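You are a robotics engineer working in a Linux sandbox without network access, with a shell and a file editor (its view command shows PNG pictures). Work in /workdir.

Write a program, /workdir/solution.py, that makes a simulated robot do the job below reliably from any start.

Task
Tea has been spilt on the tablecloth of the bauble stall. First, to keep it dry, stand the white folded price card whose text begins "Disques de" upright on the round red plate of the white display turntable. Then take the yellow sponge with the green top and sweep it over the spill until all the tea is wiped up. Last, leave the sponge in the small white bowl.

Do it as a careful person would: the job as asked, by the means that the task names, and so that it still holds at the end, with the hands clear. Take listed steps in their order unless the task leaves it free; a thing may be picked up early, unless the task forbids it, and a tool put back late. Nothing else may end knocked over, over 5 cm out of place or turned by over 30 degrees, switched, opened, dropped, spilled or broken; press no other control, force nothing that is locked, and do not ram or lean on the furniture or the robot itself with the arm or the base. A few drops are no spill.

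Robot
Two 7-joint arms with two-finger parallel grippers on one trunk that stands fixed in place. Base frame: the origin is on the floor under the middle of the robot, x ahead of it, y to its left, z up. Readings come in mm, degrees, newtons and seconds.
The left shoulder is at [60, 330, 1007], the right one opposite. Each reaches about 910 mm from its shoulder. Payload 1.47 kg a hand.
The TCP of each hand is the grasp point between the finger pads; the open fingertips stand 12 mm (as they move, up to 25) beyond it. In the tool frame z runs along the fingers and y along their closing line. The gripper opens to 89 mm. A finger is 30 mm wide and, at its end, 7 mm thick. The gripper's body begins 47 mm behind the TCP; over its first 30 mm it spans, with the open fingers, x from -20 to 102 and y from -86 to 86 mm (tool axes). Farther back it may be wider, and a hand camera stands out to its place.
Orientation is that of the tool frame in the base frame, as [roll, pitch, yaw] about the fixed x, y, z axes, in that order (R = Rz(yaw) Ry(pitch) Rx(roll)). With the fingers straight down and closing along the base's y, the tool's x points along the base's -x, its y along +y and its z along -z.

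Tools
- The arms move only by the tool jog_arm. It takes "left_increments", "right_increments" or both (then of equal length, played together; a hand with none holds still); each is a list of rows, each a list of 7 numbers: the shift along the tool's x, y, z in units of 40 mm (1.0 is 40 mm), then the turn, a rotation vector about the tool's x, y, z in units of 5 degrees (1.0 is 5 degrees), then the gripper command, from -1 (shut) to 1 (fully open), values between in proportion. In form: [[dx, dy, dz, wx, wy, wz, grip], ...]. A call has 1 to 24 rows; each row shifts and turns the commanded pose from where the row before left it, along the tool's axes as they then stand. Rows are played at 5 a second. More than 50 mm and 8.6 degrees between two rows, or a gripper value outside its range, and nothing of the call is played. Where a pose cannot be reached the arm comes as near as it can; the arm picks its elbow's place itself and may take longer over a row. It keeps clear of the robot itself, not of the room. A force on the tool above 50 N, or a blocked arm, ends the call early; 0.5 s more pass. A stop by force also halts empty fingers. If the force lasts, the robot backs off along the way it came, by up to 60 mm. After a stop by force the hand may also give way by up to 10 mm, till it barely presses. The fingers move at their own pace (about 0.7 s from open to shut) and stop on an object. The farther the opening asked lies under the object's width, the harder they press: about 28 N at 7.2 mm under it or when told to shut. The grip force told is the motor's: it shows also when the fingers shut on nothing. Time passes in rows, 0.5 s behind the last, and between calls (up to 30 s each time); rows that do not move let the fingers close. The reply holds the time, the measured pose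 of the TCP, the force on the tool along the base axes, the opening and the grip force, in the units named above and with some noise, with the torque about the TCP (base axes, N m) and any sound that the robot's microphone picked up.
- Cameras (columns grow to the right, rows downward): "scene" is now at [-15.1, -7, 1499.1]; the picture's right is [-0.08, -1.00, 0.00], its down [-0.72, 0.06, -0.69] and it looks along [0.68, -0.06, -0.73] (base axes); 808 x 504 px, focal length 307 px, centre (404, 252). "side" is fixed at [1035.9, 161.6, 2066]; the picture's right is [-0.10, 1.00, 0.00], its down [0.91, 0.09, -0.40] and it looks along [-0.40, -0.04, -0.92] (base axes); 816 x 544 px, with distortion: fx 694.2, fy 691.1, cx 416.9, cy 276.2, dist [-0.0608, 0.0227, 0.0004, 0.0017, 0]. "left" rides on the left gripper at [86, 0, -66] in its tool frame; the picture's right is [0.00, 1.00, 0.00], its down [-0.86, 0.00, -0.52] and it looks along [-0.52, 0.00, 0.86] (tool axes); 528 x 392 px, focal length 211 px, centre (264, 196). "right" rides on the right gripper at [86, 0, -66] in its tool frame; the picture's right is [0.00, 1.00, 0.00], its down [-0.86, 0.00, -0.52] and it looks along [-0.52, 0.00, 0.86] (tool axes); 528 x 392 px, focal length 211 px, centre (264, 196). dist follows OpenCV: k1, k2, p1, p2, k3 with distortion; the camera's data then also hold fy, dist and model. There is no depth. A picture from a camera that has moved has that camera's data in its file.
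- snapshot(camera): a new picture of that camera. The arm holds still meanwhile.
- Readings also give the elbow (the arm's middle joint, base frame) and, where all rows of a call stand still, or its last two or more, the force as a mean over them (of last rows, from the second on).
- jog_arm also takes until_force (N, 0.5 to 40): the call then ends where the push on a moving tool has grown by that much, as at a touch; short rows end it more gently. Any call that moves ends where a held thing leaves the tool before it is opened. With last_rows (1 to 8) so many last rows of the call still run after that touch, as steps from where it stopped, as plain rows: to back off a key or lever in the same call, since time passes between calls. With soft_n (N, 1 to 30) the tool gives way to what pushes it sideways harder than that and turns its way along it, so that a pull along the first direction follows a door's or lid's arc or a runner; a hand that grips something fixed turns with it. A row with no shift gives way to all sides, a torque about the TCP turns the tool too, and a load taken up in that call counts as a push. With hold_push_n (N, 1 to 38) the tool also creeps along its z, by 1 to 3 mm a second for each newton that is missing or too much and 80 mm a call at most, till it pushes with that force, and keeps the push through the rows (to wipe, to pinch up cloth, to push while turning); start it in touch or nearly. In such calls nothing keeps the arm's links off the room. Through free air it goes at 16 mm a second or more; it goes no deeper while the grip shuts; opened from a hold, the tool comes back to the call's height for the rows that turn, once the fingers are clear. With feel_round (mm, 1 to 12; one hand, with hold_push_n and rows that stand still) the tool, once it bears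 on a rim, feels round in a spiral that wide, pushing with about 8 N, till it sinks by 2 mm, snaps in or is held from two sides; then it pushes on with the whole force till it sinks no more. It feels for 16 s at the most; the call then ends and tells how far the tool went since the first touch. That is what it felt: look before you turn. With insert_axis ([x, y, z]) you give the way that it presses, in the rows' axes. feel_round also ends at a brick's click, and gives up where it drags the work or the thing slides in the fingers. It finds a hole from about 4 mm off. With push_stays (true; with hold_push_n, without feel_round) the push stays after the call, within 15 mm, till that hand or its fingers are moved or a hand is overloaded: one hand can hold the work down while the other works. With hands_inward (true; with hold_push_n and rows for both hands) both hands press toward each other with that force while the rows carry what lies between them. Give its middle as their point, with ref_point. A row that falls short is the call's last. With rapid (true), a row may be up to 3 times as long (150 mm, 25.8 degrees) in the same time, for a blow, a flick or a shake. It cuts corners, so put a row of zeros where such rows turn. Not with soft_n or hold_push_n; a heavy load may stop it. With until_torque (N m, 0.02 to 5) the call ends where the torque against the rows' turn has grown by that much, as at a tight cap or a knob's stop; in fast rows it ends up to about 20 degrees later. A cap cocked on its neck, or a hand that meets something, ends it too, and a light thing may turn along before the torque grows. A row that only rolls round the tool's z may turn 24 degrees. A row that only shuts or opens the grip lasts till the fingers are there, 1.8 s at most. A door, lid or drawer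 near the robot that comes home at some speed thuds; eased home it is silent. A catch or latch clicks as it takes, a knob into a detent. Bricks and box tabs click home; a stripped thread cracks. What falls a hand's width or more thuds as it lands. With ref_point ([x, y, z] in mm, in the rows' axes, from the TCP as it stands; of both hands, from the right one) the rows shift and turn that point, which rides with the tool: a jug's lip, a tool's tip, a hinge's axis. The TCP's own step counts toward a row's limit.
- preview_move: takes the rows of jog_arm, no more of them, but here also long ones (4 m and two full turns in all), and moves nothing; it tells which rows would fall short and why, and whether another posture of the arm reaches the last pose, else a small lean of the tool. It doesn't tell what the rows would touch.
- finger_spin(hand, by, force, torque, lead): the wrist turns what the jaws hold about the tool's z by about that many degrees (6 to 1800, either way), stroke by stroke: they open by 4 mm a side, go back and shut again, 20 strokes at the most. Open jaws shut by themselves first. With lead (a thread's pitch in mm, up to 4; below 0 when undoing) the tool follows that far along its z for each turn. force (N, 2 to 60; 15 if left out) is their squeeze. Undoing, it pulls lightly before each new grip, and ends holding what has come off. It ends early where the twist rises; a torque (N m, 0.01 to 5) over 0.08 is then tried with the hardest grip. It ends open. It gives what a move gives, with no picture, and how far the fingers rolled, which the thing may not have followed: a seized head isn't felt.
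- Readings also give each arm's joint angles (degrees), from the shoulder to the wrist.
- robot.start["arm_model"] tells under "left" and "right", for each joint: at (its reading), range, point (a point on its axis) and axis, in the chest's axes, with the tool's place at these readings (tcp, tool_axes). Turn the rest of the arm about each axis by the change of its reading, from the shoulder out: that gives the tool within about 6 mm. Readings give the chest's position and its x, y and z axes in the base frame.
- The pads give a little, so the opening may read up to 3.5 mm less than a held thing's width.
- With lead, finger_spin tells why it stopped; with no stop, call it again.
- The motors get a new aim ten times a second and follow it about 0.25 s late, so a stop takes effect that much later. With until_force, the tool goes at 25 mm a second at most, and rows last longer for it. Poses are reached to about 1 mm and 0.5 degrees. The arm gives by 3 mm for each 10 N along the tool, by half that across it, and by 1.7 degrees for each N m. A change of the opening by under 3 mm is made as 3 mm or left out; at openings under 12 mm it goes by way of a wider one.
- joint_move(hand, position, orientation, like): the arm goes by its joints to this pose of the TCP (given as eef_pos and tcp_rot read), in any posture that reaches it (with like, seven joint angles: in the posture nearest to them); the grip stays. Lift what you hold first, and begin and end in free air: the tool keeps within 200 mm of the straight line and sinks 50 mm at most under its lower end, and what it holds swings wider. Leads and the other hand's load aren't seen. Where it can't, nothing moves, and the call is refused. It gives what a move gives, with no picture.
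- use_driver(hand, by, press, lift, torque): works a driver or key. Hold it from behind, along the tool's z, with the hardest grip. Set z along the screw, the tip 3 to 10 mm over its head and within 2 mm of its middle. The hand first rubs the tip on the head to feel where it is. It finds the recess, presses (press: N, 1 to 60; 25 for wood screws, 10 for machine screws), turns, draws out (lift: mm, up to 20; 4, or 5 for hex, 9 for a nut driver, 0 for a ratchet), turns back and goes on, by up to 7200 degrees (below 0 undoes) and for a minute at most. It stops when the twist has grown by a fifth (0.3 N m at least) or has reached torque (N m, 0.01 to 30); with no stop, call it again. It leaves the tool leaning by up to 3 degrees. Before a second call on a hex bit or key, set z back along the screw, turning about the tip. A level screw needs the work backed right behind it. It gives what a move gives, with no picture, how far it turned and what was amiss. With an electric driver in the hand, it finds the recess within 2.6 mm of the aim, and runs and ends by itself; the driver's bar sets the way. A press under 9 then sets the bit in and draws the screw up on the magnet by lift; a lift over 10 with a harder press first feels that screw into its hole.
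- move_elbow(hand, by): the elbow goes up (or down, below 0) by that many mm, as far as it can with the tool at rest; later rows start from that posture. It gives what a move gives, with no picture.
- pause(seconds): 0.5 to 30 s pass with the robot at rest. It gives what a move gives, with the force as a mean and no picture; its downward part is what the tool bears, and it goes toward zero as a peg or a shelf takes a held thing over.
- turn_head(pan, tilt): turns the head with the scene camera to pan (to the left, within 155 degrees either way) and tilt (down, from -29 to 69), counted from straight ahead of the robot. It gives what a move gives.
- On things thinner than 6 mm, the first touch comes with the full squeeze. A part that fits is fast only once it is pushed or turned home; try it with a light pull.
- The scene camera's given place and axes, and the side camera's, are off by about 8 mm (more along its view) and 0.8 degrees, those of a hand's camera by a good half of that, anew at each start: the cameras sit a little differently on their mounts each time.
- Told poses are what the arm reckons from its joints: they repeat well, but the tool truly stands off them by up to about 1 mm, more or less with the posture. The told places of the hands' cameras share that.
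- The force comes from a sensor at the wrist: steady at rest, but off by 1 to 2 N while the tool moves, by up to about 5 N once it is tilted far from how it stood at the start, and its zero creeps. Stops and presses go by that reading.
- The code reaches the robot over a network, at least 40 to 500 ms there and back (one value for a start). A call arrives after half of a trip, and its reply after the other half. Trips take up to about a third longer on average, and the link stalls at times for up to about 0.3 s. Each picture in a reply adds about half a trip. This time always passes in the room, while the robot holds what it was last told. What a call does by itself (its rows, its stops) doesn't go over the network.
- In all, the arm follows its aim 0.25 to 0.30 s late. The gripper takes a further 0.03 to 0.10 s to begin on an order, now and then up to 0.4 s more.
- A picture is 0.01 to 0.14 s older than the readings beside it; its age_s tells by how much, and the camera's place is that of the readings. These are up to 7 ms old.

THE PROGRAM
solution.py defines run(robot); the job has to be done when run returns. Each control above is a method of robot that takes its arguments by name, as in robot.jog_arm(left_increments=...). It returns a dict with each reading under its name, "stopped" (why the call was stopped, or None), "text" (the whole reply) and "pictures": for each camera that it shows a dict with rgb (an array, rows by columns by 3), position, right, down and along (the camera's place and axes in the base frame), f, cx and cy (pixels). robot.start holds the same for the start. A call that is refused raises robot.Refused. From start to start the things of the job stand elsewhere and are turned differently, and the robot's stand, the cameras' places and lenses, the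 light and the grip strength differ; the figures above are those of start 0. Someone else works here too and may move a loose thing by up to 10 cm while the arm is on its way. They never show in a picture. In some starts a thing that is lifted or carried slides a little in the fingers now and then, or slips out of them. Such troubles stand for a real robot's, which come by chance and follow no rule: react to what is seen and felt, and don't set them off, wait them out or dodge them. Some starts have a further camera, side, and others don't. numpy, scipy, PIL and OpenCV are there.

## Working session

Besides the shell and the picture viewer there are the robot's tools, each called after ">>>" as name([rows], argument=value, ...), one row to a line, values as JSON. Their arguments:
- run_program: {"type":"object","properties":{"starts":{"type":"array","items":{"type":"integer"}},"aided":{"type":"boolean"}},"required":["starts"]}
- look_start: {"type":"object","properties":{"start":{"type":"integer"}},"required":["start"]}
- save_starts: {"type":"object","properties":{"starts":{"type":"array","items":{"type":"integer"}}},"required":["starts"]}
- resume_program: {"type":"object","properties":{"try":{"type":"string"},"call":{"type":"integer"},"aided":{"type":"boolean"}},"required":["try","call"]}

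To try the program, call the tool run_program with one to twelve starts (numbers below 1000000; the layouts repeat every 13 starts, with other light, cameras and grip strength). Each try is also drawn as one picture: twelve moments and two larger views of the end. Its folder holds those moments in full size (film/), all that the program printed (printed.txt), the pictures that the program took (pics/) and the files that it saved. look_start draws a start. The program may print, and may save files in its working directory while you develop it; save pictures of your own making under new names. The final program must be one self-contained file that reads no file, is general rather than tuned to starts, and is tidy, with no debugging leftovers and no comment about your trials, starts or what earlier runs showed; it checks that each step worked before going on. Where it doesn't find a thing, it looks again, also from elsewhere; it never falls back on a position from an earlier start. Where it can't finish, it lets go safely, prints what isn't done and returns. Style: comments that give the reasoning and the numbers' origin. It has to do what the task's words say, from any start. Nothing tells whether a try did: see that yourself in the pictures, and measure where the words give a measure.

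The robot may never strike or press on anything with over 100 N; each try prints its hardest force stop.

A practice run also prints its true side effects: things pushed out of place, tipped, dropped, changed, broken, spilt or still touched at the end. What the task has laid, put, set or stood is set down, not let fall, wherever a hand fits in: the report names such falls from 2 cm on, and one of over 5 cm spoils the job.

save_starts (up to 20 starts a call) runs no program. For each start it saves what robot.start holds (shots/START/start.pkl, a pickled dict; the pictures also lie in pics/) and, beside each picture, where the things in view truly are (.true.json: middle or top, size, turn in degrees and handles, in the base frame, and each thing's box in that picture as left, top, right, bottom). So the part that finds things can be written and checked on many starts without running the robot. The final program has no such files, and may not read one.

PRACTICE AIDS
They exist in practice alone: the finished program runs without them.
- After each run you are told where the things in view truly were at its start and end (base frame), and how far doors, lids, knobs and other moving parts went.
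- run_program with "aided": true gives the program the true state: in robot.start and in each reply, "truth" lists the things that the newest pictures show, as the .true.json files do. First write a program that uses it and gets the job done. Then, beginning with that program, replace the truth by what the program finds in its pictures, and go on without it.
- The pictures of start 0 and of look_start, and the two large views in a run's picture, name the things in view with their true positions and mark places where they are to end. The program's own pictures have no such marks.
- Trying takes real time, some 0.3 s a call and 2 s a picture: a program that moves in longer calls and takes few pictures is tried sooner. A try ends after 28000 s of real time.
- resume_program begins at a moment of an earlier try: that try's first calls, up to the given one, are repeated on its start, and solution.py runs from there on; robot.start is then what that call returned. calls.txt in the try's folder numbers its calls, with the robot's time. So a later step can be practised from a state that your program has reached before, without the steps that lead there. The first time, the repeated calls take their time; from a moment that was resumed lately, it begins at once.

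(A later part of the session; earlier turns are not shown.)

View /workdir/view/m2.png

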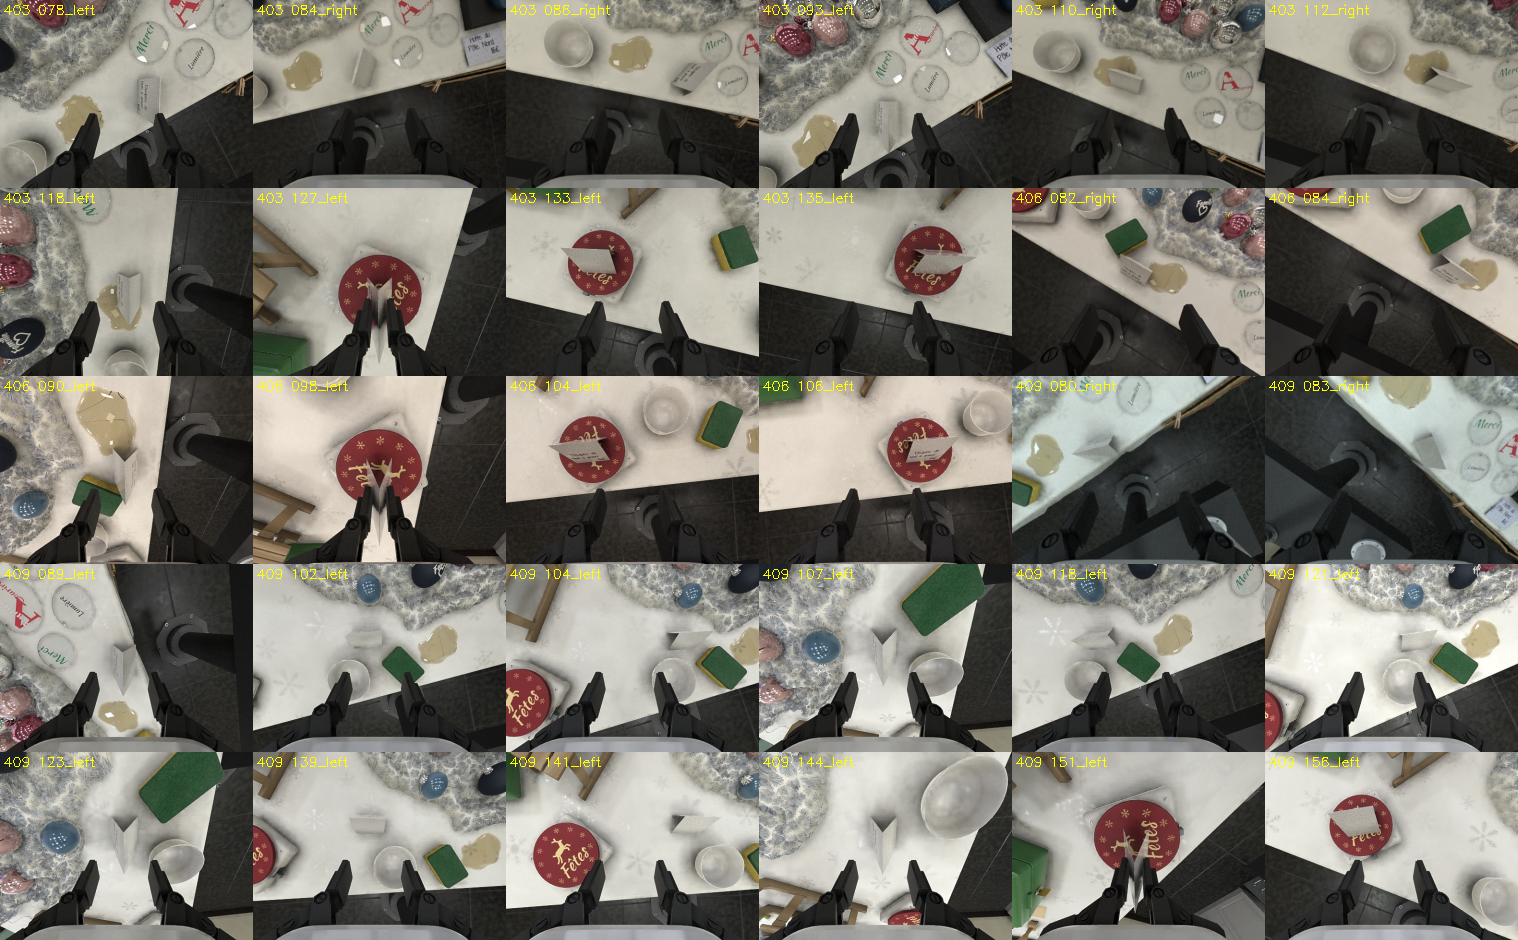

